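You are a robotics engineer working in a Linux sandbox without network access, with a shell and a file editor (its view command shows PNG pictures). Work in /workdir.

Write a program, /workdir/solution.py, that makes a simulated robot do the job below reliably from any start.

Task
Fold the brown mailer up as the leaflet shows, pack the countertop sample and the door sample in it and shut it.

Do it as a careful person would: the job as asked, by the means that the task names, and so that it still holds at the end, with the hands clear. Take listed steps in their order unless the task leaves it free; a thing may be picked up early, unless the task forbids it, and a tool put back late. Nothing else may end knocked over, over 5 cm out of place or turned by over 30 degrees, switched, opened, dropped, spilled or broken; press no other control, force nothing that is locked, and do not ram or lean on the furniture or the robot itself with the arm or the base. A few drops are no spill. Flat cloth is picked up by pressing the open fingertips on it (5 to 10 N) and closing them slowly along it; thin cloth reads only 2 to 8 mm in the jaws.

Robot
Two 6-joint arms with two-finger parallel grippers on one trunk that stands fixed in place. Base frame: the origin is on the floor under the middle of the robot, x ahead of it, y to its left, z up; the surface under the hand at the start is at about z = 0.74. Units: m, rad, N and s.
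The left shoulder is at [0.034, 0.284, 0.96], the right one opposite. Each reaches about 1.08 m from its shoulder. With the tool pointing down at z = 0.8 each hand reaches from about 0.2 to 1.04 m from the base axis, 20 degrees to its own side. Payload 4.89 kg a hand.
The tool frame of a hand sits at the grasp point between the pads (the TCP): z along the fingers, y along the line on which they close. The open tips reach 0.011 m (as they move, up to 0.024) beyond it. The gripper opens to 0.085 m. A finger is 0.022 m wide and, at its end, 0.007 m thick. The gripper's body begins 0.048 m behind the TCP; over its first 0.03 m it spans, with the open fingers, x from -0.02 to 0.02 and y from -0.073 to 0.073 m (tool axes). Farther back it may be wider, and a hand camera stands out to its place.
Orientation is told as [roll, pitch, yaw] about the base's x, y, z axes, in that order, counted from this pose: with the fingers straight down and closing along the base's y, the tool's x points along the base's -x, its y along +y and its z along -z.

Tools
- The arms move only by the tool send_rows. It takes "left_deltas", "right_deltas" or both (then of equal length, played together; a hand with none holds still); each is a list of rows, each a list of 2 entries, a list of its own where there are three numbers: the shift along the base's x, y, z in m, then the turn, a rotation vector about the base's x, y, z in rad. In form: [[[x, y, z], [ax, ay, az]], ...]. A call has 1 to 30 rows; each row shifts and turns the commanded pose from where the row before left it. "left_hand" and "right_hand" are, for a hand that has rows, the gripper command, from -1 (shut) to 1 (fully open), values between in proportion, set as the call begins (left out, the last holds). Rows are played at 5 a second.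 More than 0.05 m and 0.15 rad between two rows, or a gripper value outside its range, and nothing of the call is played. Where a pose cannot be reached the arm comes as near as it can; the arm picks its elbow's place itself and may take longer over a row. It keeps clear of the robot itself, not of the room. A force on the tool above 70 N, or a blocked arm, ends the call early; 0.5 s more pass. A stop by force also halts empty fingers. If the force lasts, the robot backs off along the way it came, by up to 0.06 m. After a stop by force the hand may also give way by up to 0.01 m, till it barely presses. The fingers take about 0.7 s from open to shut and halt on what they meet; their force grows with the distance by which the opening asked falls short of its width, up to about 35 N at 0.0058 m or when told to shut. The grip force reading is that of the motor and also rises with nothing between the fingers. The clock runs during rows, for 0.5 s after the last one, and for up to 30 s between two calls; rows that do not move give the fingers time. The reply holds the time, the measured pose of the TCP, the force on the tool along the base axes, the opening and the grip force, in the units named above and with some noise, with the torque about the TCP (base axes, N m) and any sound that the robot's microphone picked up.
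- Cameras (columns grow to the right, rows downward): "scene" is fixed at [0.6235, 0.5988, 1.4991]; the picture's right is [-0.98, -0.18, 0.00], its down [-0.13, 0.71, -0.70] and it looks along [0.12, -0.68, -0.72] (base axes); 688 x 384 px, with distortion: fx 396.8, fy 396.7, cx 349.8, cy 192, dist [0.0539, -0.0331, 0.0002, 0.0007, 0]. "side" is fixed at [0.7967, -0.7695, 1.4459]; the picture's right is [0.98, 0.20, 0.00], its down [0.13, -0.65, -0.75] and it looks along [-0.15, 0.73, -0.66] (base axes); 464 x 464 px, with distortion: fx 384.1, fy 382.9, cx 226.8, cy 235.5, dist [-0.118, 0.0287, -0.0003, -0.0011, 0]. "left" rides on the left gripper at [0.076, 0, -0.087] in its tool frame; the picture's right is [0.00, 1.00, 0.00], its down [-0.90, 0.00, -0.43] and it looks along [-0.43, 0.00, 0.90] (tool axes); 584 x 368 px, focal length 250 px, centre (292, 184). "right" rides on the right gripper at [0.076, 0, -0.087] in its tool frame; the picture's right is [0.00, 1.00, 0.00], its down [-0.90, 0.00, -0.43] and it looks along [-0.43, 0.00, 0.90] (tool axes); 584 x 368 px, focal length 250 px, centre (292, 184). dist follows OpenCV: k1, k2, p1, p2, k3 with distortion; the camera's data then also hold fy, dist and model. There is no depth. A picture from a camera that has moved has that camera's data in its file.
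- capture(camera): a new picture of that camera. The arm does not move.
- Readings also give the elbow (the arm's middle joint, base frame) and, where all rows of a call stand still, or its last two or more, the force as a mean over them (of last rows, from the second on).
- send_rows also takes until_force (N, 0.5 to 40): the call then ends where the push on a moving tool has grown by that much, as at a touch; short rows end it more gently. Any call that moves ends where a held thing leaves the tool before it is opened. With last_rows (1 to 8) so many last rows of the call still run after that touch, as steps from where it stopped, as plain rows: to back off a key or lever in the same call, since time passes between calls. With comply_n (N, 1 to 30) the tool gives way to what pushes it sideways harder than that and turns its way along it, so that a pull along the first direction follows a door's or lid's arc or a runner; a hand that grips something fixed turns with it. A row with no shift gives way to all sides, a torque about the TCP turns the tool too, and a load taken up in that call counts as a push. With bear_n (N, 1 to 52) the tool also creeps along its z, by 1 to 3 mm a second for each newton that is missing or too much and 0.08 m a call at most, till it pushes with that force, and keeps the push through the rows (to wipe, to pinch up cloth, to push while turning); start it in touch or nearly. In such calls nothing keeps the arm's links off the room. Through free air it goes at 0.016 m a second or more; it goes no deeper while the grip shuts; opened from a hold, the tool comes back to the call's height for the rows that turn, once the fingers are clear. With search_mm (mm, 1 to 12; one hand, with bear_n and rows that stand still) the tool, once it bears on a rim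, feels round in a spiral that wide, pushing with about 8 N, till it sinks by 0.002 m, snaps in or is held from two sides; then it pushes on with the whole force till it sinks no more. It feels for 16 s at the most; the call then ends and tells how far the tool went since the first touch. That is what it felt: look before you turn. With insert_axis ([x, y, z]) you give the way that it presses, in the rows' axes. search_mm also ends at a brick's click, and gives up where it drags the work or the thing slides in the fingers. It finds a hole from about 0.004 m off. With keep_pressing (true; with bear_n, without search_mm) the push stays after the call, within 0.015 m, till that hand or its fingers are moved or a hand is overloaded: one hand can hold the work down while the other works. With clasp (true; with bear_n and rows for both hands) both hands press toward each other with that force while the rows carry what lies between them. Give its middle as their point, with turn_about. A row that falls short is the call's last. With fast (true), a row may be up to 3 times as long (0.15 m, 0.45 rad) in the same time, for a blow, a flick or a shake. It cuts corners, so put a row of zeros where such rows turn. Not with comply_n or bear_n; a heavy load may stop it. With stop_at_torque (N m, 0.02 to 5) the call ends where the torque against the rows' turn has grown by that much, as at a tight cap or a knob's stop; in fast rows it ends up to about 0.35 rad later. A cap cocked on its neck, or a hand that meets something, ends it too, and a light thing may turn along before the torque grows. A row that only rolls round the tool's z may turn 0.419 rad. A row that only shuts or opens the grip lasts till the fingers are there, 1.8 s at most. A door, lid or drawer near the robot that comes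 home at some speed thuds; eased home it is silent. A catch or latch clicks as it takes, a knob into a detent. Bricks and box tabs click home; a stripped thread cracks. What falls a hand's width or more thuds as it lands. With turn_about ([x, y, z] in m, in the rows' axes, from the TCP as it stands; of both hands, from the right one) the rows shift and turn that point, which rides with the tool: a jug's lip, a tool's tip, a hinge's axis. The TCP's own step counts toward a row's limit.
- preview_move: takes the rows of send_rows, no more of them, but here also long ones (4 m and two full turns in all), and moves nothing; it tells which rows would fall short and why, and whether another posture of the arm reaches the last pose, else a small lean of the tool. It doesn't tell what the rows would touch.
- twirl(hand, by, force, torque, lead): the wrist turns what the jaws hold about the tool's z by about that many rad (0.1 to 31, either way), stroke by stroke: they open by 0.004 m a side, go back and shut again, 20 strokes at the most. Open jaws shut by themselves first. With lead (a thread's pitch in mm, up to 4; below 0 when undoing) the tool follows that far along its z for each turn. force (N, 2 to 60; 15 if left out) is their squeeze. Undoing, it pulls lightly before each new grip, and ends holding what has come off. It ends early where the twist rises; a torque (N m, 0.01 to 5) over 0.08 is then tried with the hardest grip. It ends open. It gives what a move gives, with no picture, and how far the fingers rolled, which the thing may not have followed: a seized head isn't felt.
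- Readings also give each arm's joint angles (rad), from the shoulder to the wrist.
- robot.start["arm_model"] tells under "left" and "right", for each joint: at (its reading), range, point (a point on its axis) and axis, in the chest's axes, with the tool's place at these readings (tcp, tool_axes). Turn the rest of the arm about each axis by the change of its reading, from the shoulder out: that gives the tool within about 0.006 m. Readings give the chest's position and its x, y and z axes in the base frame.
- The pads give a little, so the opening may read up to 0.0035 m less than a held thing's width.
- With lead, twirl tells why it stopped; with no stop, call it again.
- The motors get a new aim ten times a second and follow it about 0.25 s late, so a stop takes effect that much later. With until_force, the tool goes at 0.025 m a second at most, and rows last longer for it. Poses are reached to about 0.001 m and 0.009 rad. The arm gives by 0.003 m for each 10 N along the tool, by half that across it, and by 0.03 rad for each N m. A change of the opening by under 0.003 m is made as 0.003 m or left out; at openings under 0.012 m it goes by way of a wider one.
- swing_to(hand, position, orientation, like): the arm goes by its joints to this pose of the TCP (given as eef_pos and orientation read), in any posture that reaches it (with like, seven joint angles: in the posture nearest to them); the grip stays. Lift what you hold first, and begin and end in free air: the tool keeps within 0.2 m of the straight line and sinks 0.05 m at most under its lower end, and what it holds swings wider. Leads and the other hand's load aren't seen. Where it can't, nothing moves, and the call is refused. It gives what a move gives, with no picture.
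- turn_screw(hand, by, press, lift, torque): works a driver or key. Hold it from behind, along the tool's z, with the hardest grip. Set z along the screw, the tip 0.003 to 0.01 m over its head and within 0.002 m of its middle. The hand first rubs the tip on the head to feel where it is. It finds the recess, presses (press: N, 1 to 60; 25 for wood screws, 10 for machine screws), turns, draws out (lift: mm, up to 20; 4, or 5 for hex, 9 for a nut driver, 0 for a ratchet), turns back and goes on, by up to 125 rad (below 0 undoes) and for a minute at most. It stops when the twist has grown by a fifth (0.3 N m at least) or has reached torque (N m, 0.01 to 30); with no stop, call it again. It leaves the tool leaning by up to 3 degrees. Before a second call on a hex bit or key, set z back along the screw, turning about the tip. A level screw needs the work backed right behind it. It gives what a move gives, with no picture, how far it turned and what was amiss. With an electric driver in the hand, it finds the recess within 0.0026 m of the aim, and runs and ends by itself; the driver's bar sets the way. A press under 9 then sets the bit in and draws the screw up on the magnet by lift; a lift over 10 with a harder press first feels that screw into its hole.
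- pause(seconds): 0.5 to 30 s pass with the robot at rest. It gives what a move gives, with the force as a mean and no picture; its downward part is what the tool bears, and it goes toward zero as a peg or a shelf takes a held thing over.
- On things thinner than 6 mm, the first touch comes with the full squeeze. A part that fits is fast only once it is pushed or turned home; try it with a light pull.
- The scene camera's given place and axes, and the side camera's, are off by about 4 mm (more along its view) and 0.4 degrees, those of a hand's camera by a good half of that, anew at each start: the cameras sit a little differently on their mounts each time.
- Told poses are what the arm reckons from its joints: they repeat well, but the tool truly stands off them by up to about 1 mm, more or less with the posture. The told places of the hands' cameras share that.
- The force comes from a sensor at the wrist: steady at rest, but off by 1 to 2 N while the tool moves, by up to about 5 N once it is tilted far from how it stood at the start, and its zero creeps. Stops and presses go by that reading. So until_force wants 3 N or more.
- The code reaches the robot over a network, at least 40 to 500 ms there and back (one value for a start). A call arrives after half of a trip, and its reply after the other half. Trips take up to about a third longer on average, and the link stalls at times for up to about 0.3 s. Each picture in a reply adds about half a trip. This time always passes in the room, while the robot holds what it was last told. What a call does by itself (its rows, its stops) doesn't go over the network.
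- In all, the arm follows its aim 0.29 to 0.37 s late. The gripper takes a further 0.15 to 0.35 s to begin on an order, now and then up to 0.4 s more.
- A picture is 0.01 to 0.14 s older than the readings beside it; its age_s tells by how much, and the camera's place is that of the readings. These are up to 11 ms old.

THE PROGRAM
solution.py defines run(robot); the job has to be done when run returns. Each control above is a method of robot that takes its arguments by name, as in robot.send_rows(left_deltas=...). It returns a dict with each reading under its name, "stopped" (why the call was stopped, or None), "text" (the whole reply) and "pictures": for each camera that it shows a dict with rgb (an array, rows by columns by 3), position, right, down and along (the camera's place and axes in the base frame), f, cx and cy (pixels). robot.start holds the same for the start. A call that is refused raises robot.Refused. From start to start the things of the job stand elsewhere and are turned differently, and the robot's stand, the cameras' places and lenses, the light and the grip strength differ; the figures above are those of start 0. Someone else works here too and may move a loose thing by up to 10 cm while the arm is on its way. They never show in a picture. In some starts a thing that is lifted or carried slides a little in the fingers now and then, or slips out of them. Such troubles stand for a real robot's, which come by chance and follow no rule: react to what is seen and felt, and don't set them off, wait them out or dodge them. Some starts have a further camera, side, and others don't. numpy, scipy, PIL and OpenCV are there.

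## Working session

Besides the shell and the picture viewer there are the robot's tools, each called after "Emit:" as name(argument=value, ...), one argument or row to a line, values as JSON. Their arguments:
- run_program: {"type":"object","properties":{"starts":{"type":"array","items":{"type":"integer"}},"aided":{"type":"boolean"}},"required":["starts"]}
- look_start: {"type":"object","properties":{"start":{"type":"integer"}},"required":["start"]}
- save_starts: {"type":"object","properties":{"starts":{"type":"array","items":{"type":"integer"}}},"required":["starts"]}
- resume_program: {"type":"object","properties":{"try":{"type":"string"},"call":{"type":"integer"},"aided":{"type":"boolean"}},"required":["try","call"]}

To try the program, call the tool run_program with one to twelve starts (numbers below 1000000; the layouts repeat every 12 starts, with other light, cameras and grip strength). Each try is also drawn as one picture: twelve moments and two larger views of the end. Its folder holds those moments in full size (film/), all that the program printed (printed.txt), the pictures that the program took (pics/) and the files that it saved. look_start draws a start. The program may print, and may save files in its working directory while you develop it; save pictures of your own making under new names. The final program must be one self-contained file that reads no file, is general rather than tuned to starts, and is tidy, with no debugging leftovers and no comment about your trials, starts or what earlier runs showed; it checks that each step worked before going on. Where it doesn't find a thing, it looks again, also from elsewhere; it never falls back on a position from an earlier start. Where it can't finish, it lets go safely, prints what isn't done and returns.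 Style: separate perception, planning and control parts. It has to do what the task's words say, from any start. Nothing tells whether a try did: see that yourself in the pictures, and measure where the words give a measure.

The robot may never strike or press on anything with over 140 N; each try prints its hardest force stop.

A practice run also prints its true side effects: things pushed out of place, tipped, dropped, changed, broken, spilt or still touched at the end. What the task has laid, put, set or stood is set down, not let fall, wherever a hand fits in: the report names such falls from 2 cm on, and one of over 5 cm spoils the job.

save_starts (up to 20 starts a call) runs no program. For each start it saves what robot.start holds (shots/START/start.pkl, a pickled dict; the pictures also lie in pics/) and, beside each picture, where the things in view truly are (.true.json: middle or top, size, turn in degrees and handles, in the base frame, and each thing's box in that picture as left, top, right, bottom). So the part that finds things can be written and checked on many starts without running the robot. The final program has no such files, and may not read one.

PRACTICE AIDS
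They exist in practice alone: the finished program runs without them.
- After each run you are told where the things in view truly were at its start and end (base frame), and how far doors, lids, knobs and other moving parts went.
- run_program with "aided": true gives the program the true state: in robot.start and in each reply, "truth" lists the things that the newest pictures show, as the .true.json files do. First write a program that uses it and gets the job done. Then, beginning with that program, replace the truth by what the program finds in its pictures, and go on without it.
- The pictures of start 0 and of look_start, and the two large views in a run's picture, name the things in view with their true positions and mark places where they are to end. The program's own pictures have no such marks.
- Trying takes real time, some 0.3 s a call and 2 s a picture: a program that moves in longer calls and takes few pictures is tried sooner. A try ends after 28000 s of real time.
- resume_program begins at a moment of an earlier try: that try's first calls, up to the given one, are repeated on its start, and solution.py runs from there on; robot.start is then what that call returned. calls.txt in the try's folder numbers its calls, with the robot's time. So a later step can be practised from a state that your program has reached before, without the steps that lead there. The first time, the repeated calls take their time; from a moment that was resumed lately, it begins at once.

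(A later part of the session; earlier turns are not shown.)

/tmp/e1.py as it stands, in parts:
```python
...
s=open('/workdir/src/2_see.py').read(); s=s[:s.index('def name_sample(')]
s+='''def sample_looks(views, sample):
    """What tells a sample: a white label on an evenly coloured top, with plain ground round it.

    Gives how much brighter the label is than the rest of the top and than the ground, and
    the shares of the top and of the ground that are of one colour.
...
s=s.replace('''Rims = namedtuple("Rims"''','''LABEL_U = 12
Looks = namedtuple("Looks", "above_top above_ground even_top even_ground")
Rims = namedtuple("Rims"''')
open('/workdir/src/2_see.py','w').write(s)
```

Emit:
run_program(
  starts=[1242,1244,1249,1247],
)

```text
start 1242: the program ran to its end; ended at 758 s after 404 calls; force stops 0; side effects: none; picture: runs/054_start1242/film.png
truly, at the start (base frame, m): brown mailer middle [0.716, 0.046, 0.741], turned -104.0 degrees; countertop sample middle [0.689, -0.273, 0.749], turned -70.0 degrees; brown mailer inside top [0.72, 0.045, 0.743], turned -104.0 degrees; door sample middle [0.923, -0.247, 0.749], turned 137.0 degrees; brown mailer left front ear middle [0.655, 0.187, 0.741], turned to -0.0 degrees (shut 90.0, open 0.0); brown mailer front wall middle [0.625, 0.069, 0.741], turned to 0.0 degrees (shut 90.0, open 0.0); brown mailer left outer wall middle [0.748, 0.174, 0.741], turned to 0.0 degrees (shut 90.0, open 0.0); brown mailer left wall top middle [0.756, 0.209, 0.741], turned to 0.0 degrees (shut 90.0, open 0.0); brown mailer left inner wall middle [0.764, 0.243, 0.741], turned to 0.0 degrees (shut 90.0, open 0.0); white insert cup middle [0.645, 0.41, 0.773], turned -92.0 degrees; brown mailer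 right front ear middle [0.597, -0.05, 0.741], turned to -0.0 degrees (shut 90.0, open 0.0); brown mailer left back ear middle [0.836, 0.143, 0.741], turned to 0.0 degrees (shut 90.0, open 0.0); teal insert cup middle [0.732, 0.41, 0.773], turned -84.0 degrees; brown mailer back wall middle [0.808, 0.024, 0.741], turned to -0.0 degrees (shut 90.0, open 0.0); brown mailer right outer wall middle [0.685, -0.081, 0.741], turned to 0.0 degrees (shut 90.0, open 0.0); filter bowl middle [0.74, -0.6, 0.846], turned -90.0 degrees
truly, at the end (base frame, m): brown mailer middle [0.663, -0.014, 0.741], turned -90.0 degrees; countertop sample middle [0.66, 0.041, 0.752], turned -1.0 degrees; brown mailer inside top [0.667, -0.014, 0.743], turned -90.0 degrees; door sample middle [0.661, -0.037, 0.752], turned -180.0 degrees; brown mailer right wall top middle [0.663, -0.11, 0.806], turned to 92.0 degrees (shut 90.0, open 0.0); brown mailer left wall top middle [0.663, 0.081, 0.806], turned to 92.7 degrees (shut 90.0, open 0.0); brown mailer left front ear middle [0.628, 0.081, 0.773], turned to 89.5 degrees (shut 90.0, open 0.0); brown mailer right front ear middle [0.628, -0.11, 0.773], turned to 89.5 degrees (shut 90.0, open 0.0); brown mailer right lid wing middle [0.663, -0.102, 0.78], turned to 88.7 degrees (shut 90.0, open 0.0); brown mailer left lid wing middle [0.663, 0.073, 0.78], turned to 89.1 degrees (shut 90.0, open 0.0); brown mailer left outer wall middle [0.663, 0.084, 0.774], turned to 89.6 degrees (shut 90.0, open 0.0); brown mailer right outer wall middle [0.663, -0.113, 0.774], turned to 89.6 degrees (shut 90.0, open 0.0); brown mailer right inner wall middle [0.663, -0.106, 0.774], turned to 87.7 degrees (shut 90.0, open 0.0); brown mailer left inner wall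 middle [0.663, 0.077, 0.774], turned to 86.7 degrees (shut 90.0, open 0.0); brown mailer lid middle [0.663, -0.014, 0.804], turned to 91.1 degrees (shut 90.0, open 0.0); brown mailer right back ear middle [0.696, -0.11, 0.772], turned to 89.6 degrees (shut 90.0, open 0.0)
truly, parts that move: brown mailer left front ear turns from 90 (shut) to 0 (open) degrees: -0 at the start, -40.5 to 172 on the way, 89.5 at the end; brown mailer front wall turns from 90 (shut) to 0 (open) degrees: 0 at the start, -1.2 to 152.7 on the way, 89.2 at the end; brown mailer left outer wall turns from 90 (shut) to 0 (open) degrees: 0 at the start, -0.1 to 90.4 on the way, 89.6 at the end; brown mailer left wall top turns from 90 (shut) to 0 (open) degrees: 0 at the start, -0.8 to 99.5 on the way, 92.7 at the end; brown mailer left inner wall turns from 90 (shut) to 0 (open) degrees: 0 at the start, 0 to 108.4 on the way, 86.7 at the end; brown mailer right front ear turns from 90 (shut) to 0 (open) degrees: -0 at the start, -40.5 to 167.4 on the way, 89.5 at the end; brown mailer left back ear turns from 90 (shut) to 0 (open) degrees: 0 at the start, -70.2 to 167.6 on the way, 89.6 at the end; brown mailer back wall turns from 90 (shut) to 0 (open) degrees: -0 at the start, -0.8 to 161.2 on the way, 91.1 at the end
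roll the right side wall in: the tabs did not click
The mailer is folded, packed and shut.

start 1244: the program ran to its end; ended at 605 s after 353 calls; force stops 0; side effects: none; picture: runs/054_start1244/film.png
truly, at the start (base frame, m): brown mailer middle [0.672, 0.06, 0.741], turned -96.0 degrees; countertop sample middle [0.816, -0.162, 0.749], turned 26.0 degrees; brown mailer inside top [0.676, 0.06, 0.743], turned -96.0 degrees; door sample middle [0.698, -0.277, 0.749], turned -50.0 degrees; brown mailer front wall middle [0.579, 0.07, 0.741], turned to 0.0 degrees (shut 90.0, open 0.0); brown mailer left front ear middle [0.593, 0.192, 0.741], turned to -0.0 degrees (shut 90.0, open 0.0); brown mailer left outer wall middle [0.686, 0.191, 0.741], turned to 0.0 degrees (shut 90.0, open 0.0); brown mailer left wall top middle [0.69, 0.226, 0.741], turned to 0.0 degrees (shut 90.0, open 0.0); brown mailer right front ear middle [0.567, -0.052, 0.741], turned to -0.0 degrees (shut 90.0, open 0.0); brown mailer left inner wall middle [0.693, 0.262, 0.741], turned to 0.0 degrees (shut 90.0, open 0.0); brown mailer right outer wall middle [0.658, -0.07, 0.741], turned to 0.0 degrees (shut 90.0, open 0.0); brown mailer back wall middle [0.766, 0.051, 0.741], turned to -0.0 degrees (shut 90.0, open 0.0); brown mailer left back ear middle [0.777, 0.173, 0.741], turned to 0.0 degrees (shut 90.0, open 0.0); filter bowl middle [0.69, -0.6, 0.846], turned -90.0 degrees; brown mailer right wall top middle [0.655, -0.105, 0.741], turned to 0.0 degrees (shut 90.0, open 0.0); white insert cup middle [0.595, 0.41, 0.773], turned -92.0 degrees
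truly, at the end (base frame, m): brown mailer middle [0.653, -0.015, 0.741], turned -90.0 degrees; countertop sample middle [0.655, 0.038, 0.752], turned -3.0 degrees; brown mailer inside top [0.657, -0.015, 0.743], turned -90.0 degrees; door sample middle [0.651, -0.039, 0.752], turned 0.0 degrees; brown mailer left wall top middle [0.652, 0.08, 0.806], turned to 92.2 degrees (shut 90.0, open 0.0); brown mailer right wall top middle [0.653, -0.111, 0.806], turned to 92.2 degrees (shut 90.0, open 0.0); brown mailer left front ear middle [0.618, 0.08, 0.773], turned to 89.5 degrees (shut 90.0, open 0.0); brown mailer right front ear middle [0.619, -0.111, 0.773], turned to 89.5 degrees (shut 90.0, open 0.0); brown mailer left lid wing middle [0.653, 0.072, 0.78], turned to 89.1 degrees (shut 90.0, open 0.0); brown mailer right lid wing middle [0.654, -0.103, 0.78], turned to 89.1 degrees (shut 90.0, open 0.0); brown mailer left outer wall middle [0.652, 0.083, 0.774], turned to 89.6 degrees (shut 90.0, open 0.0); brown mailer left inner wall middle [0.652, 0.076, 0.774], turned to 87.1 degrees (shut 90.0, open 0.0); brown mailer right outer wall middle [0.653, -0.114, 0.774], turned to 89.6 degrees (shut 90.0, open 0.0); brown mailer right inner wall middle [0.653, -0.107, 0.774], turned to 87.1 degrees (shut 90.0, open 0.0); brown mailer lid middle [0.653, -0.015, 0.804], turned to 91.1 degrees (shut 90.0, open 0.0); brown mailer left back ear middle [0.686, 0.08, 0.772], turned to 89.6 degrees (shut 90.0, open 0.0)
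truly, parts that move: brown mailer front wall turns from 90 (shut) to 0 (open) degrees: 0 at the start, -1.3 to 151.8 on the way, 89.2 at the end; brown mailer left front ear turns from 90 (shut) to 0 (open) degrees: -0 at the start, -36.4 to 172 on the way, 89.5 at the end; brown mailer left outer wall turns from 90 (shut) to 0 (open) degrees: 0 at the start, -0.1 to 90.4 on the way, 89.6 at the end; brown mailer left wall top turns from 90 (shut) to 0 (open) degrees: 0 at the start, -0.9 to 98.9 on the way, 92.2 at the end; brown mailer right front ear turns from 90 (shut) to 0 (open) degrees: -0 at the start, -36.4 to 165.8 on the way, 89.5 at the end; brown mailer left inner wall turns from 90 (shut) to 0 (open) degrees: 0 at the start, 0 to 109.3 on the way, 87.1 at the end; brown mailer right outer wall turns from 90 (shut) to 0 (open) degrees: 0 at the start, 0 to 90.4 on the way, 89.6 at the end; brown mailer back wall turns from 90 (shut) to 0 (open) degrees: -0 at the start, -1 to 158.4 on the way, 91.2 at the end
The mailer is folded, packed and shut.

start 1249: the program ran to its end; ended at 821 s after 385 calls; force stops 0; side effects: none; picture: runs/054_start1249/film.png
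truly, at the start (base frame, m): brown mailer middle [0.735, 0.235, 0.741], turned 47.0 degrees; countertop sample middle [0.719, -0.032, 0.749], turned 104.0 degrees; brown mailer inside top [0.732, 0.238, 0.743], turned 47.0 degrees; door sample middle [0.925, -0.031, 0.749], turned 76.0 degrees; brown mailer lid middle [0.599, 0.362, 0.741], turned to -0.0 degrees (shut 90.0, open 0.0); brown mailer left lid wing middle [0.522, 0.281, 0.741], turned to 0.0 degrees (shut 90.0, open 0.0); brown mailer tuck flap middle [0.534, 0.423, 0.741], turned to -0.0 degrees (shut 90.0, open 0.0); brown mailer back wall middle [0.666, 0.299, 0.741], turned to -0.0 degrees (shut 90.0, open 0.0); brown mailer left back ear middle [0.584, 0.209, 0.741], turned to 0.0 degrees (shut 90.0, open 0.0); brown mailer right lid wing middle [0.674, 0.444, 0.741], turned to 0.0 degrees (shut 90.0, open 0.0); filter bowl middle [0.74, -0.4, 0.846], turned -90.0 degrees; brown mailer left inner wall middle [0.597, 0.087, 0.741], turned to 0.0 degrees (shut 90.0, open 0.0); brown mailer right back ear middle [0.751, 0.388, 0.741], turned to 0.0 degrees (shut 90.0, open 0.0); brown mailer left wall top middle [0.621, 0.113, 0.741], turned to 0.0 degrees (shut 90.0, open 0.0); brown mailer left front ear middle [0.719, 0.082, 0.741], turned to -0.0 degrees (shut 90.0, open 0.0); brown mailer left outer wall middle [0.646, 0.139, 0.741], turned to 0.0 degrees (shut 90.0, open 0.0)
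truly, at the end (base frame, m): brown mailer middle [0.664, 0.152, 0.741], turned -90.0 degrees; countertop sample middle [0.662, 0.206, 0.752], turned 0.0 degrees; brown mailer inside top [0.668, 0.152, 0.743], turned -90.0 degrees; door sample middle [0.66, 0.128, 0.752], turned 0.0 degrees; brown mailer right wall top middle [0.664, 0.057, 0.806], turned to 92.5 degrees (shut 90.0, open 0.0); brown mailer left wall top middle [0.664, 0.247, 0.806], turned to 93.2 degrees (shut 90.0, open 0.0); brown mailer right front ear middle [0.629, 0.057, 0.773], turned to 89.5 degrees (shut 90.0, open 0.0); brown mailer left front ear middle [0.63, 0.247, 0.773], turned to 89.5 degrees (shut 90.0, open 0.0); brown mailer right lid wing middle [0.664, 0.064, 0.78], turned to 89.0 degrees (shut 90.0, open 0.0); brown mailer left lid wing middle [0.664, 0.239, 0.78], turned to 89.1 degrees (shut 90.0, open 0.0); brown mailer right outer wall middle [0.664, 0.053, 0.774], turned to 89.6 degrees (shut 90.0, open 0.0); brown mailer right inner wall middle [0.664, 0.06, 0.774], turned to 86.9 degrees (shut 90.0, open 0.0); brown mailer left outer wall middle [0.664, 0.25, 0.774], turned to 89.6 degrees (shut 90.0, open 0.0); brown mailer left inner wall middle [0.664, 0.243, 0.774], turned to 86.2 degrees (shut 90.0, open 0.0); brown mailer lid middle [0.664, 0.152, 0.804], turned to 91.1 degrees (shut 90.0, open 0.0); brown mailer right back ear middle [0.697, 0.057, 0.772], turned to 89.6 degrees (shut 90.0, open 0.0)
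truly, parts that move: brown mailer lid turns from 90 (shut) to 0 (open) degrees: -0 at the start, -0 to 91.1 on the way, 91.1 at the end; brown mailer left lid wing turns from 90 (shut) to 0 (open) degrees: 0 at the start, -1.4 to 92.2 on the way, 89.1 at the end; brown mailer tuck flap turns from 90 (shut) to 0 (open) degrees: -0 at the start, -2.6 to 110.4 on the way, 88.6 at the end; brown mailer back wall turns from 90 (shut) to 0 (open) degrees: -0 at the start, -1 to 160.8 on the way, 91.2 at the end; brown mailer left back ear turns from 90 (shut) to 0 (open) degrees: 0 at the start, -69.2 to 166.6 on the way, 89.6 at the end; brown mailer right lid wing turns from 90 (shut) to 0 (open) degrees: 0 at the start, -3.8 to 91.1 on the way, 89 at the end; brown mailer left inner wall turns from 90 (shut) to 0 (open) degrees: 0 at the start, 0 to 110 on the way, 86.2 at the end; brown mailer right back ear turns from 90 (shut) to 0 (open) degrees: 0 at the start, -69.2 to 164.9 on the way, 89.6 at the end
The mailer is folded, packed and shut.

start 1247: the program ran to its end; ended at 609 s after 354 calls; force stops 0; side effects: none; picture: runs/054_start1247/film.png
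truly, at the start (base frame, m): brown mailer middle [0.634, 0.04, 0.741], turned -104.0 degrees; countertop sample middle [0.724, -0.299, 0.749], turned -53.0 degrees; brown mailer inside top [0.637, 0.04, 0.743], turned -104.0 degrees; door sample middle [0.805, -0.187, 0.749], turned 177.0 degrees; brown mailer left front ear middle [0.574, 0.182, 0.741], turned to -0.0 degrees (shut 90.0, open 0.0); brown mailer front wall middle [0.543, 0.063, 0.741], turned to 0.0 degrees (shut 90.0, open 0.0); brown mailer left outer wall middle [0.666, 0.168, 0.741], turned to 0.0 degrees (shut 90.0, open 0.0); brown mailer left wall top middle [0.674, 0.202, 0.741], turned to 0.0 degrees (shut 90.0, open 0.0); brown mailer left inner wall middle [0.683, 0.237, 0.741], turned to 0.0 degrees (shut 90.0, open 0.0); brown mailer right inner wall middle [0.584, -0.156, 0.741], turned to 0.0 degrees (shut 90.0, open 0.0); white insert cup middle [0.595, 0.41, 0.773], turned -92.0 degrees; brown mailer left back ear middle [0.753, 0.137, 0.741], turned to 0.0 degrees (shut 90.0, open 0.0); brown mailer right front ear middle [0.514, -0.056, 0.741], turned to -0.0 degrees (shut 90.0, open 0.0); brown mailer back wall middle [0.725, 0.017, 0.741], turned to -0.0 degrees (shut 90.0, open 0.0); brown mailer right wall top middle [0.593, -0.121, 0.741], turned to 0.0 degrees (shut 90.0, open 0.0); teal insert cup middle [0.682, 0.41, 0.773], turned -84.0 degrees
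truly, at the end (base frame, m): brown mailer middle [0.654, -0.016, 0.741], turned -89.0 degrees; countertop sample middle [0.652, 0.039, 0.752], turned -1.0 degrees; brown mailer inside top [0.658, -0.015, 0.743], turned -89.0 degrees; door sample middle [0.651, -0.038, 0.752], turned -179.0 degrees; brown mailer right wall top middle [0.655, -0.111, 0.806], turned to 90.6 degrees (shut 90.0, open 0.0); brown mailer left wall top middle [0.653, 0.08, 0.806], turned to 92.2 degrees (shut 90.0, open 0.0); brown mailer right front ear middle [0.621, -0.111, 0.773], turned to 89.5 degrees (shut 90.0, open 0.0); brown mailer left front ear middle [0.619, 0.079, 0.773], turned to 89.5 degrees (shut 90.0, open 0.0); brown mailer right lid wing middle [0.655, -0.103, 0.78], turned to 89.1 degrees (shut 90.0, open 0.0); brown mailer left lid wing middle [0.654, 0.072, 0.78], turned to 89.1 degrees (shut 90.0, open 0.0); brown mailer right outer wall middle [0.655, -0.114, 0.774], turned to 89.6 degrees (shut 90.0, open 0.0); brown mailer right inner wall middle [0.655, -0.107, 0.774], turned to 88.7 degrees (shut 90.0, open 0.0); brown mailer left outer wall middle [0.653, 0.083, 0.774], turned to 89.6 degrees (shut 90.0, open 0.0); brown mailer left inner wall middle [0.653, 0.076, 0.774], turned to 87.1 degrees (shut 90.0, open 0.0); brown mailer lid middle [0.654, -0.016, 0.804], turned to 91.1 degrees (shut 90.0, open 0.0); brown mailer left back ear middle [0.687, 0.08, 0.772], turned to 89.6 degrees (shut 90.0, open 0.0)
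truly, parts that move: brown mailer left front ear turns from 90 (shut) to 0 (open) degrees: -0 at the start, -34.4 to 172 on the way, 89.5 at the end; brown mailer front wall turns from 90 (shut) to 0 (open) degrees: 0 at the start, -1.4 to 151.1 on the way, 89.2 at the end; brown mailer left outer wall turns from 90 (shut) to 0 (open) degrees: 0 at the start, -0.1 to 90.4 on the way, 89.6 at the end; brown mailer left wall top turns from 90 (shut) to 0 (open) degrees: 0 at the start, -0.8 to 99.1 on the way, 92.2 at the end; brown mailer left inner wall turns from 90 (shut) to 0 (open) degrees: 0 at the start, 0 to 108 on the way, 87.1 at the end; brown mailer right inner wall turns from 90 (shut) to 0 (open) degrees: 0 at the start, 0 to 108.7 on the way, 88.7 at the end; brown mailer left back ear turns from 90 (shut) to 0 (open) degrees: 0 at the start, -63.6 to 166.2 on the way, 89.6 at the end; brown mailer right front ear turns from 90 (shut) to 0 (open) degrees: -0 at the start, -34.4 to 167.5 on the way, 89.5 at the end
The mailer is folded, packed and shut.
```

```bash
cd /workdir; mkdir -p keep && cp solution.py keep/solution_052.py
```

```text
(no output)
```

```bash
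cd /workdir; cmp solution.py runs/054_start1247/solution.py && echo same; python3 - <<'E'
import glob,cv2,numpy as np
ims=[]
for d in sorted(glob.glob('/workdir/runs/05[234]_*')):
    f=sorted(glob.glob(d+'/pics/*_right.png'))[-1]; im=cv2.imread(f)[20:250,130:450].copy(); cv2.putText(im,d.split('start')[1],(3,14),0,0.5,(0,0,255),1); ims.append(im)
cv2.imwrite('/workdir/v/s.png',np.vstack([np.hstack(ims[i:i+4]) for i in range(0,12,4)]))
E
```

```text
same
```

View /workdir/v/s.png

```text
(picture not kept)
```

```bash
cd /workdir && cut -c1-220 dev/dry.py
```

```text
"""Dry run of the real program on a recorded survey: python3 dev/dry.py 036_start3 [-v]"""
import sys,os,glob,time; sys.path.insert(0,'/workdir/dev')
import kin; from load import *
exec(''.join(open(f).read() for f in sorted(glob.glob('/workdir/src/*.py'))))
np.set_printoptions(precision=1,suppress=True,linewidth=200)
REN={'front wall':'Fw','back wall':'Bw','tuck flap':'tuckflap','lid':'lid','base':'base'}
for h,S in(('left','L'),('right','R')): REN.update({h+' back ear':S+'Be',h+' front ear':S+'Fe',h+' wing':S+'lidwg',h+' outer wall':S+'ow',h+' wall top':S+'wt',h+' inner wall':S+'iw'})
class Dry:
    class Refused(Exception): pass
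    def __init__(s,T,edge):
        s.q={h:kin.ARM[h].q0.copy() for h in kin.ARM}; s.op={h:0.085 for h in s.q}; s.t=0; s.edge=edge; s.n=0; s.F={h:0 for h in s.q}; s.shut={h:0 for h in s.q}
        s.cmd={h:kin.ARM[h].fk(s.q[h])[:2] for h in s.q}; s.start={**kin.ST,**s.reply()}; s.T=T; s.seg=[]; s.pics=[]
    def reply(s,stop=None):
        r={'time':s.t,'stopped':stop,'text':''}
        for h in s.q:
            p,R=s.cmd[h]; r[h+'_eef_pos']=p.copy(); r[h+'_orientation']=Rotation.from_matrix(R@DOWN).as_euler('xyz'); r[h+'_opening']=s.op[h]
            r[h+'_wrist_force']=vec(0,0,s.F[h]); r[h+'_joint angles']=np.insert(s.q[h],2,0)
        return r
    def where(s):
        f=sys._getframe(2)
        while f:
            if isinstance(f.f_locals.get('self'),(Skills,Job)) and f.f_code.co_name not in('shift','views_from','view','pinch_card','overbend'): return f.f_code.co_name
            f=f.f_back
    def send_rows(s,**a):
        w=s.where(); n=max(len(a.get(h+'_deltas',[])) for h in s.q); s.n+=1
        if not s.seg or s.seg[-1]['name']!=w: s.seg.append(dict(name=w,arms=(9,''),own=9,tab=9,body=9,err=0,dq=0,el=0,near={},t=0,box=s.job.box,rows=[]))
        g=s.seg[-1]
        for h in s.q:
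            if h+'_hand' in a:
                s.op[h]=(a[h+'_hand']+1)*0.0425
                if s.op[h]<1e-4 and (not np.any(a[h+'_deltas']) or w=='squeeze_side'): s.op[h]={'grip_sample':0.05,'squeeze_side':0.009}.get(w,0.003)
            if h+'_deltas' in a: s.F[h]=a.get('bear_n',0)
        for i in range(n):
            for h in s.q:
                if h+'_deltas' in a:
                    d,t=a[h+'_deltas'][i]; assert np.linalg.norm(d)<=0.0501 and np.linalg.norm(t)<=0.1501
                    p,R=s.cmd[h]; s.cmd[h]=(p+d,Rotation.from_rotvec(t).as_matrix()@R)
                    q,e=kin.ARM[h].ik(*s.cmd[h],s.q[h]); g['dq']=max(g['dq'],np.abs(q-s.q[h]).max()); s.q[h]=q; g['el']=max(g['el'],abs(np.degrees(q[2]))); g['err']=max(g['err'],e)
            if i%2 and i<n-1: continue
            c,o,S,G=kin.clearance(s.q,s.op); g['arms']=min(g['arms'],c); g['own']=min(g['own'],o[0])
            for h in s.q:
                k=S[h][0][S[h][0][:,0]+S[h][0][:,3]>s.edge]; t=S[h][0][[m in('fore','w1','w2','w3') for m in S[h][1]]]; gg=G[h][(kin.gpoints(s.op[h])[:,2]<-0.015)&(G[h][:,0]>s.edge)]
                b1,b2=(np.hypot(np.maximum(t[:,0]-0.115,0),np.maximum(np.abs(t[:,1])-0.15,0))-t[:,3]).min(),(np.hypot(np.maximum(t[:,0]-0.12,0),np.maximum(t[:,2]-0.824,0))-0.102).min(); g['body']=min(g['body'],b1,b2)
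                if min(b1,b2)<0.008 and '-b' in sys.argv: print('    body',w,s.n,i,h,'trunk %.0f plate %.0f'%(b1*1e3,b2*1e3),s.job.box.local(s.cmd[h][0]*1e3),kin.ARM[h].fk(s.q[h])[2][3:5].ravel()*1e3)
                g['tab']=min([g['tab']]+list(gg[:,2]-0.74)+list(k[:,2]-k[:,3]-0.74))
                if h+'_deltas' in a: g['rows'].append((h,np.vstack([np.c_[G[h][::3],np.zeros(len(G[h][::3]))],S[h][0]])*1000,s.n))
            if '%s:%d'%(w,s.n) in sys.argv and i==n-1:
                b=s.job.box; im=kin.views(kin.scene(s.q,s.op,{REN[k]:v for k,v in b.folds.items()},b.origin/1000,b.axes,s.edge)); s.pics.append(im)
        g['t']+=n*0.2+0.8; s.t+=n*0.2+0.8; return s.reply('force' if w=='seat_tabs' and 'until_force' in a else None)
    def report(s,after):
        for g in s.seg:
            near={}; box=after if g['name']=='look' else g['box']; pl=box.placements(); pa=after.placements()
            for (name,panel),side in zip(PANELS.items(),MAILER_PLATES.sides):
                if name=='base' or (g['name']!='look' and np.abs(pl[name][0]-pa[name][0]).max()>0.3): continue
                for h,P,n in g['rows']:
                    f=(P[:,:3]-pl[name][1])@pl[name][0]; d=(np.hypot(np.maximum((f[:,:2]@side[0].T-side[1]).max(1),0),np.maximum(np.abs(f[:,2]-1.4)-1.4,0))-P[:,3]).min(); k=h[0]+':'+REN[name]
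                    if d<6 and d<near.get(k,(99,))[0]: near[k]=(d,n)
            obst=[(n.split()[0],Frame(vec(*t['centre'])*1000,t['yaw']),vec(*t['size'])*500) for n,t in s.T.items() if 'size' in t and 'centre' in t and not n.startswith('brown') and 'sample' not in n]
            obst+=[(n[:4],Frame(f.origin+UP*9.5,f.yaw),SAMPLE/2) for n,f in s.job.samples.items()] if g['name'] not in('grip_sample','lift_sample','park','pick','push_aside') else []
            for name,f,half in obst:
                for h,P,n in g['rows']:
                    d=(np.linalg.norm(np.maximum(np.abs(f.local(P[:,:3]))-half,0),axis=1)-P[:,3]).min(); k=h[0]+':'+name
                    if d<25 and d<near.get(k,(99,))[0]: near[k]=(d,n)
            bad=g['arms'][0]<0.02 or g['own']<0.015 or g['body']<0.005 or g['tab']<0.008 or g['err']>0.002 or g['dq']>0.45 or g['el']>150
            if '-v' in sys.argv or bad or any(k[2:] not in REN.values() for k in near) or (near and g['name'] in('look','pick','park','put_in')):
                print('%-16s %3.0fs arms %4.0f %-11s own %4.0f body %4.0f table %4.0f ik %.3f dq %.2f el %.0f  %s'%(g['name'],g['t'],g['arms'][0]*1e3,g['arms'][1],g['own']*1e3,g['body']*1e3,min(g['tab']*1e3,999),g['err']
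        s.seg=[]
def gripped_offset(*a): return 0
def top_patterns(*a): return [0]
class DryJob(Job):
    def view(self,hand): return None
    def read_mailer(self,views,guess,expected,*a): guess=guess.folded(expected); self.robot.report(guess); return guess
    def check_hold(self,grasp): return grasp
    def look_inside(self,name): self.look()
    def follow_samples(self,views): return self.samples
    def put_in(self,name):
        two=bool(self.packed); super().put_in(name); self.packed.add(name); self.samples[name]=Frame(self.box.world((2,-23 if two else 23,CARD)),self.box.yaw)
    def pick(self,name): self.want=name; return super().pick(name)
    def survey(self):
        vs=[View(r['pic'],self.mounts[r.get('hand') or r['tag'].split()[1]],Pose(*r['pose'])) for r in R[:8]]
        b,f=spot_blank(vs[:2],740); self.box,f=calibrate(vs,self.mounts,b); edge=find_table_edge(vs[2:6],self.box); self.samples=samples_on_table(vs,edge,self.box)
        self.table=map_table(vs,edge,self.box,self.samples.values(),{h:0 for h in HANDS}); self.skills=Skills(self.arms,self.table)
        print('edge',edge.origin,edge.yaw,'span',free_span(self.table,self.box),'goal',work_place(self.table,self.box).origin,{n:(f.origin[:2],round(f.yaw)) for n,f in self.samples.items()})
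        im=np.dstack([self.table.free*120+np.minimum(self.table.room,130)]*3).astype(np.uint8)[::-1,::-1]; cv2.imwrite('/workdir/v/map_%s.png'%sys.argv[1],im)
    def park(self,name,avoid): super().park(name,avoid); print('   parked',name,self.samples[name].origin,round(self.samples[name].yaw))
if __name__=='__main__':
    R=load(sys.argv[1]); T={}; [T.update(r['truth']) for r in R[:9]]; s=int(sys.argv[1].split('start')[1])%12
    if os.path.exists('/workdir/dev/dry_extra.py'): exec(open('/workdir/dev/dry_extra.py').read())
    d=Dry(T,0.57 if s in(1,5,6) else 0.52); J=d.job=DryJob(d); t0=time.time()
    sb=Skills.slide_blank
    def slide(self,st): print('   stroke to',st.end.origin,round(st.end.yaw)); sb(self,st)
    Skills.slide_blank=slide; pa=Skills.push_aside; st=Skills.seat_tabs
    def push_aside(self,box,sm): pa(self,box,sm); sm.origin[:]=box.world((4,56,CARD))
    def seat_tabs(self,*a): st(self,*a); self.arms.clicks+=2
    Skills.push_aside=push_aside; Skills.seat_tabs=seat_tabs
    if '-s' in sys.argv:
        rs=Skills.roll_side
        def roll_side(self,box,hand): rs(self,box.folded({hand+' inner wall':64}),hand)
        Skills.roll_side=roll_side
    J.run(); d.report(J.box); print('calls',d.n,'robot time %.0f'%d.t,'cpu %.0f'%(time.time()-t0))
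    if d.pics: cv2.imwrite('/workdir/v/dry.png',np.vstack(d.pics)[:,:,::-1])
```

```bash
cd /workdir && cmp solution.py keep/solution_052.py && echo SAME && wc -l solution.py && python3 -m py_compile solution.py && echo COMPILES && grep -nE "open\(|pickle|np\.load|np\.save|imwrite|imread|truth|\.save\(|os\.|sys\." solution.py; echo ---; grep -nE "^import|^from" solution.py; echo ---; grep -niE "#.*(trial|start [0-9]|layout|run [0-9]|debug|earlier run|practice)" solution.py; echo ---; grep -n "print(" solution.py
```

```text
SAME
2109 solution.py
COMPILES
---
8:import copy
9:import itertools
10:from collections import namedtuple
11:from contextlib import suppress
13:import cv2
14:import numpy as np
15:from scipy import ndimage
16:from scipy.spatial.distance import cdist
17:from scipy.spatial.transform import Rotation
---
---
600:def footprint(frame, polygons, margin=0):
620:    ring = (footprint(frame, outlines_of(blank), 60) & ~footprint(frame, outlines_of(blank), 12)
643:    loose = footprint(frame, outlines_of(blank), 12)
645:        loose |= footprint(frame, [outline_of(sample)], 10)
710:        cells = footprint(edge, [outline_of(sample)])
1011:    return footprint(table.frame, [shape for place in route for shape in outlines_of(place)] + room, 8)
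1016:            if (footprint(table.frame, [outline_of(sample)]) & cells).any()]
1091:        blocked |= footprint(table.frame, [outline_of(other) for other in others], 30)
1811:            print(f"{what}: {trouble}")
2102:                print(f"Stopped: {trouble}.")
2103:                print("Not done: " + "; ".join(name for name, _ in stages[k:]) + ".")
2105:        print("The mailer is folded, packed and shut.")
```

```bash
cd /workdir && sed -n 1,60p solution.py && echo ... && tail -n 120 solution.py
```

```text
"""Fold the brown mailer, pack the two samples in it and shut it.

Lengths are in mm, angles in degrees, forces in N.  The mailer's own frame has its origin
under the middle of the base panel, u toward the lid, v to the left and z up.

Parts: shapes (geometry, mailer, gripper), perception, planning, control, the job.
"""
import copy
import itertools
from collections import namedtuple
from contextlib import suppress

import cv2
import numpy as np
from scipy import ndimage
from scipy.spatial.distance import cdist
from scipy.spatial.transform import Rotation


class Trouble(Exception):
    """A step that did not go as it should."""


# ======================================================================================
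# Shapes
# ======================================================================================

HANDS = ("left", "right")
SIDE = {"left": 1, "right": -1}
OTHER = {"left": "right", "right": "left"}
Pose = namedtuple("Pose", "p R")


def vec(*numbers):
    return np.array(numbers, float)


def sin(angle):
    return np.sin(np.radians(angle))


def cos(angle):
    return np.cos(np.radians(angle))


def heading(direction):
    return float(np.degrees(np.arctan2(direction[1], direction[0])))


def wrap(angle, period=360):
    return (angle + period / 2) % period - period / 2


def unit(a):
    return a / np.linalg.norm(a, axis=-1, keepdims=True)


def rot(axis, angle):
    """Rotation matrix about a unit axis."""
    x, y, z = axis
...
        def work():
            self.skills.pin_base(self.box, hand)
            for end, ear in ears.items():
                if self.box.folds[ear] < 72:
                    self.skills.fold_ear(self.box, hand, end)
            self.skills.unpin_base(self.box, hand)

        self.step(f"fold the {hand} ears", work,
                  {**{ear: 87 for ear in ears.values()}, **{wall: 73 for wall in WALLS.values()}},
                  lambda folds: min(folds[ear] for ear in ears.values()) >= 72)

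    def square_up(self, goal, tolerance):
        """Have the mailer at a place with its front and back wall upright."""
        def done(folds):
            return ((np.abs(off_place(goal, self.box)) < tolerance).all()
                    and min(folds[wall] for wall in WALLS.values()) > 76)

        def work():
            self.skills.slide_box(self.box, goal)
            self.box = Mailer(goal.origin, goal.yaw, self.box.folds)

        if not done(self.box.folds):
            self.step("square the mailer up", work, {wall: 85 for wall in WALLS.values()}, done)

    def roll_side(self, hand):
        """Wrap a side wall over its ears; it is fast once both its tabs have clicked."""
        skills, clicks = self.skills, self.arms.clicks
        outer, top, inner = (f"{hand} {name}" for name in ("outer wall", "wall top", "inner wall"))

        def work():
            self.square_up(work_place(self.table, self.box), (5, 25, 2.5))
            skills.pin_base(self.box, hand)
            skills.roll_side(self.box, hand)
            skills.squeeze_side(self.box, hand)
            skills.seat_tabs(self.box, hand)
            if self.arms.clicks < clicks + 2:
                raise Trouble("the tabs did not click")

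        def done(folds):
            return folds[outer] > 82 and folds[top] + folds[inner] > 145 and self.arms.clicks >= clicks + 2

        self.step(f"roll the {hand} side wall in", work,
                  {name: 90 for name in SQUARE if not name.startswith(OTHER[hand])}, done,
                  if_broken_off={outer: 51, top: 42, inner: 64})
        self.box = self.box.folded({name: 90 for name in SQUARE if name.startswith(hand)})

    def draw_in(self):
        """Slide the box fully onto the table."""
        edge = self.table.frame
        u, v = max(90, 650 - edge.origin[0]), edge.local(self.box.origin)[1]
        self.square_up(Frame(edge.world((u, v, 0)), edge.yaw), (20, 30, 5))

    def pack_sample(self, name):
        """One that has slipped into the box or lies badly is set down anew, if the fingers fit beside it."""
        for _ in range(7):
            placed = self.attempt(f"pack the {name}", self.put_in, name)
            self.look_inside(name)
            if name in self.packed and (placed and lies_clear(self.box, self.samples[name])
                                        or self.grasp_for(name) is None):
                return
        raise Trouble(f"could not pack the {name}")

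    def pack(self):
        first, second = sorted(SAMPLE_PLATES, key=lambda name: name in self.samples and not self.grasp_for(name))
        self.pack_sample(first)
        for _ in range(3):
            if abs(self.box.local(self.samples[first].origin)[1]) < 46:
                self.attempt("make room in the box", self.skills.push_aside, self.box, self.samples[first])
                self.look_inside(second)
        self.pack_sample(second)

    def shut(self):
        skills, tall = self.skills, {"target": (20, 0, 100), "distance": 380, "pitch": 22}
        self.look({"lid": 0, "tuck flap": 0, "left wing": 0, "right wing": 0}, **tall)
        self.step("crease the tuck flap", lambda: skills.crease_flap(self.box),
                  {"tuck flap": 42, "lid": 0}, lambda folds: folds["tuck flap"] > 27, **tall)

        def wings_in(folds):
            return min(folds[hand + " wing"] for hand in HANDS) > 75 and folds["lid"] > 35

        def tuck():
            holding = not wings_in(self.box.folds)
            if holding:
                skills.fold_wings(self.box)
            skills.tuck_flap(self.box, holding)

        self.step("tuck the wings and the flap in", tuck,
                  {"lid": 66, "tuck flap": 103, "left wing": 89, "right wing": 89},
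                  lambda folds: wings_in(folds) and folds["lid"] > 61 and folds["lid"] + folds["tuck flap"] > 160)
        self.box = self.box.folded({hand + " wing": 89 for hand in HANDS})
        self.step("shut the lid", lambda: skills.press_lid(self.box), {"lid": 90, "tuck flap": 89},
                  lambda folds: folds["lid"] + folds["back wall"] > 175 and folds["tuck flap"] > 75)

    def stages(self):
        return [("find the mailer", self.survey),
                ("lay the blank at the table's edge", self.lay_out),
                ("raise the front and back wall", self.raise_walls),
                ("fold the right ears", lambda: self.fold_ears("right")),
                ("fold the left ears", lambda: self.fold_ears("left")),
                ("roll the left side", lambda: self.roll_side("left")),
                ("roll the right side", lambda: self.roll_side("right")),
                ("slide the box onto the table", self.draw_in),
                ("pack the samples", self.pack),
                ("shut the lid", self.shut)]

    def run(self):
        stages = self.stages()
        for k, (_, stage) in enumerate(stages):
            try:
                stage()
            except Trouble as trouble:
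                back_away(self.arms)
                print(f"Stopped: {trouble}.")
                print("Not done: " + "; ".join(name for name, _ in stages[k:]) + ".")
                return
        print("The mailer is folded, packed and shut.")


def run(robot):
    Job(robot).run()
```

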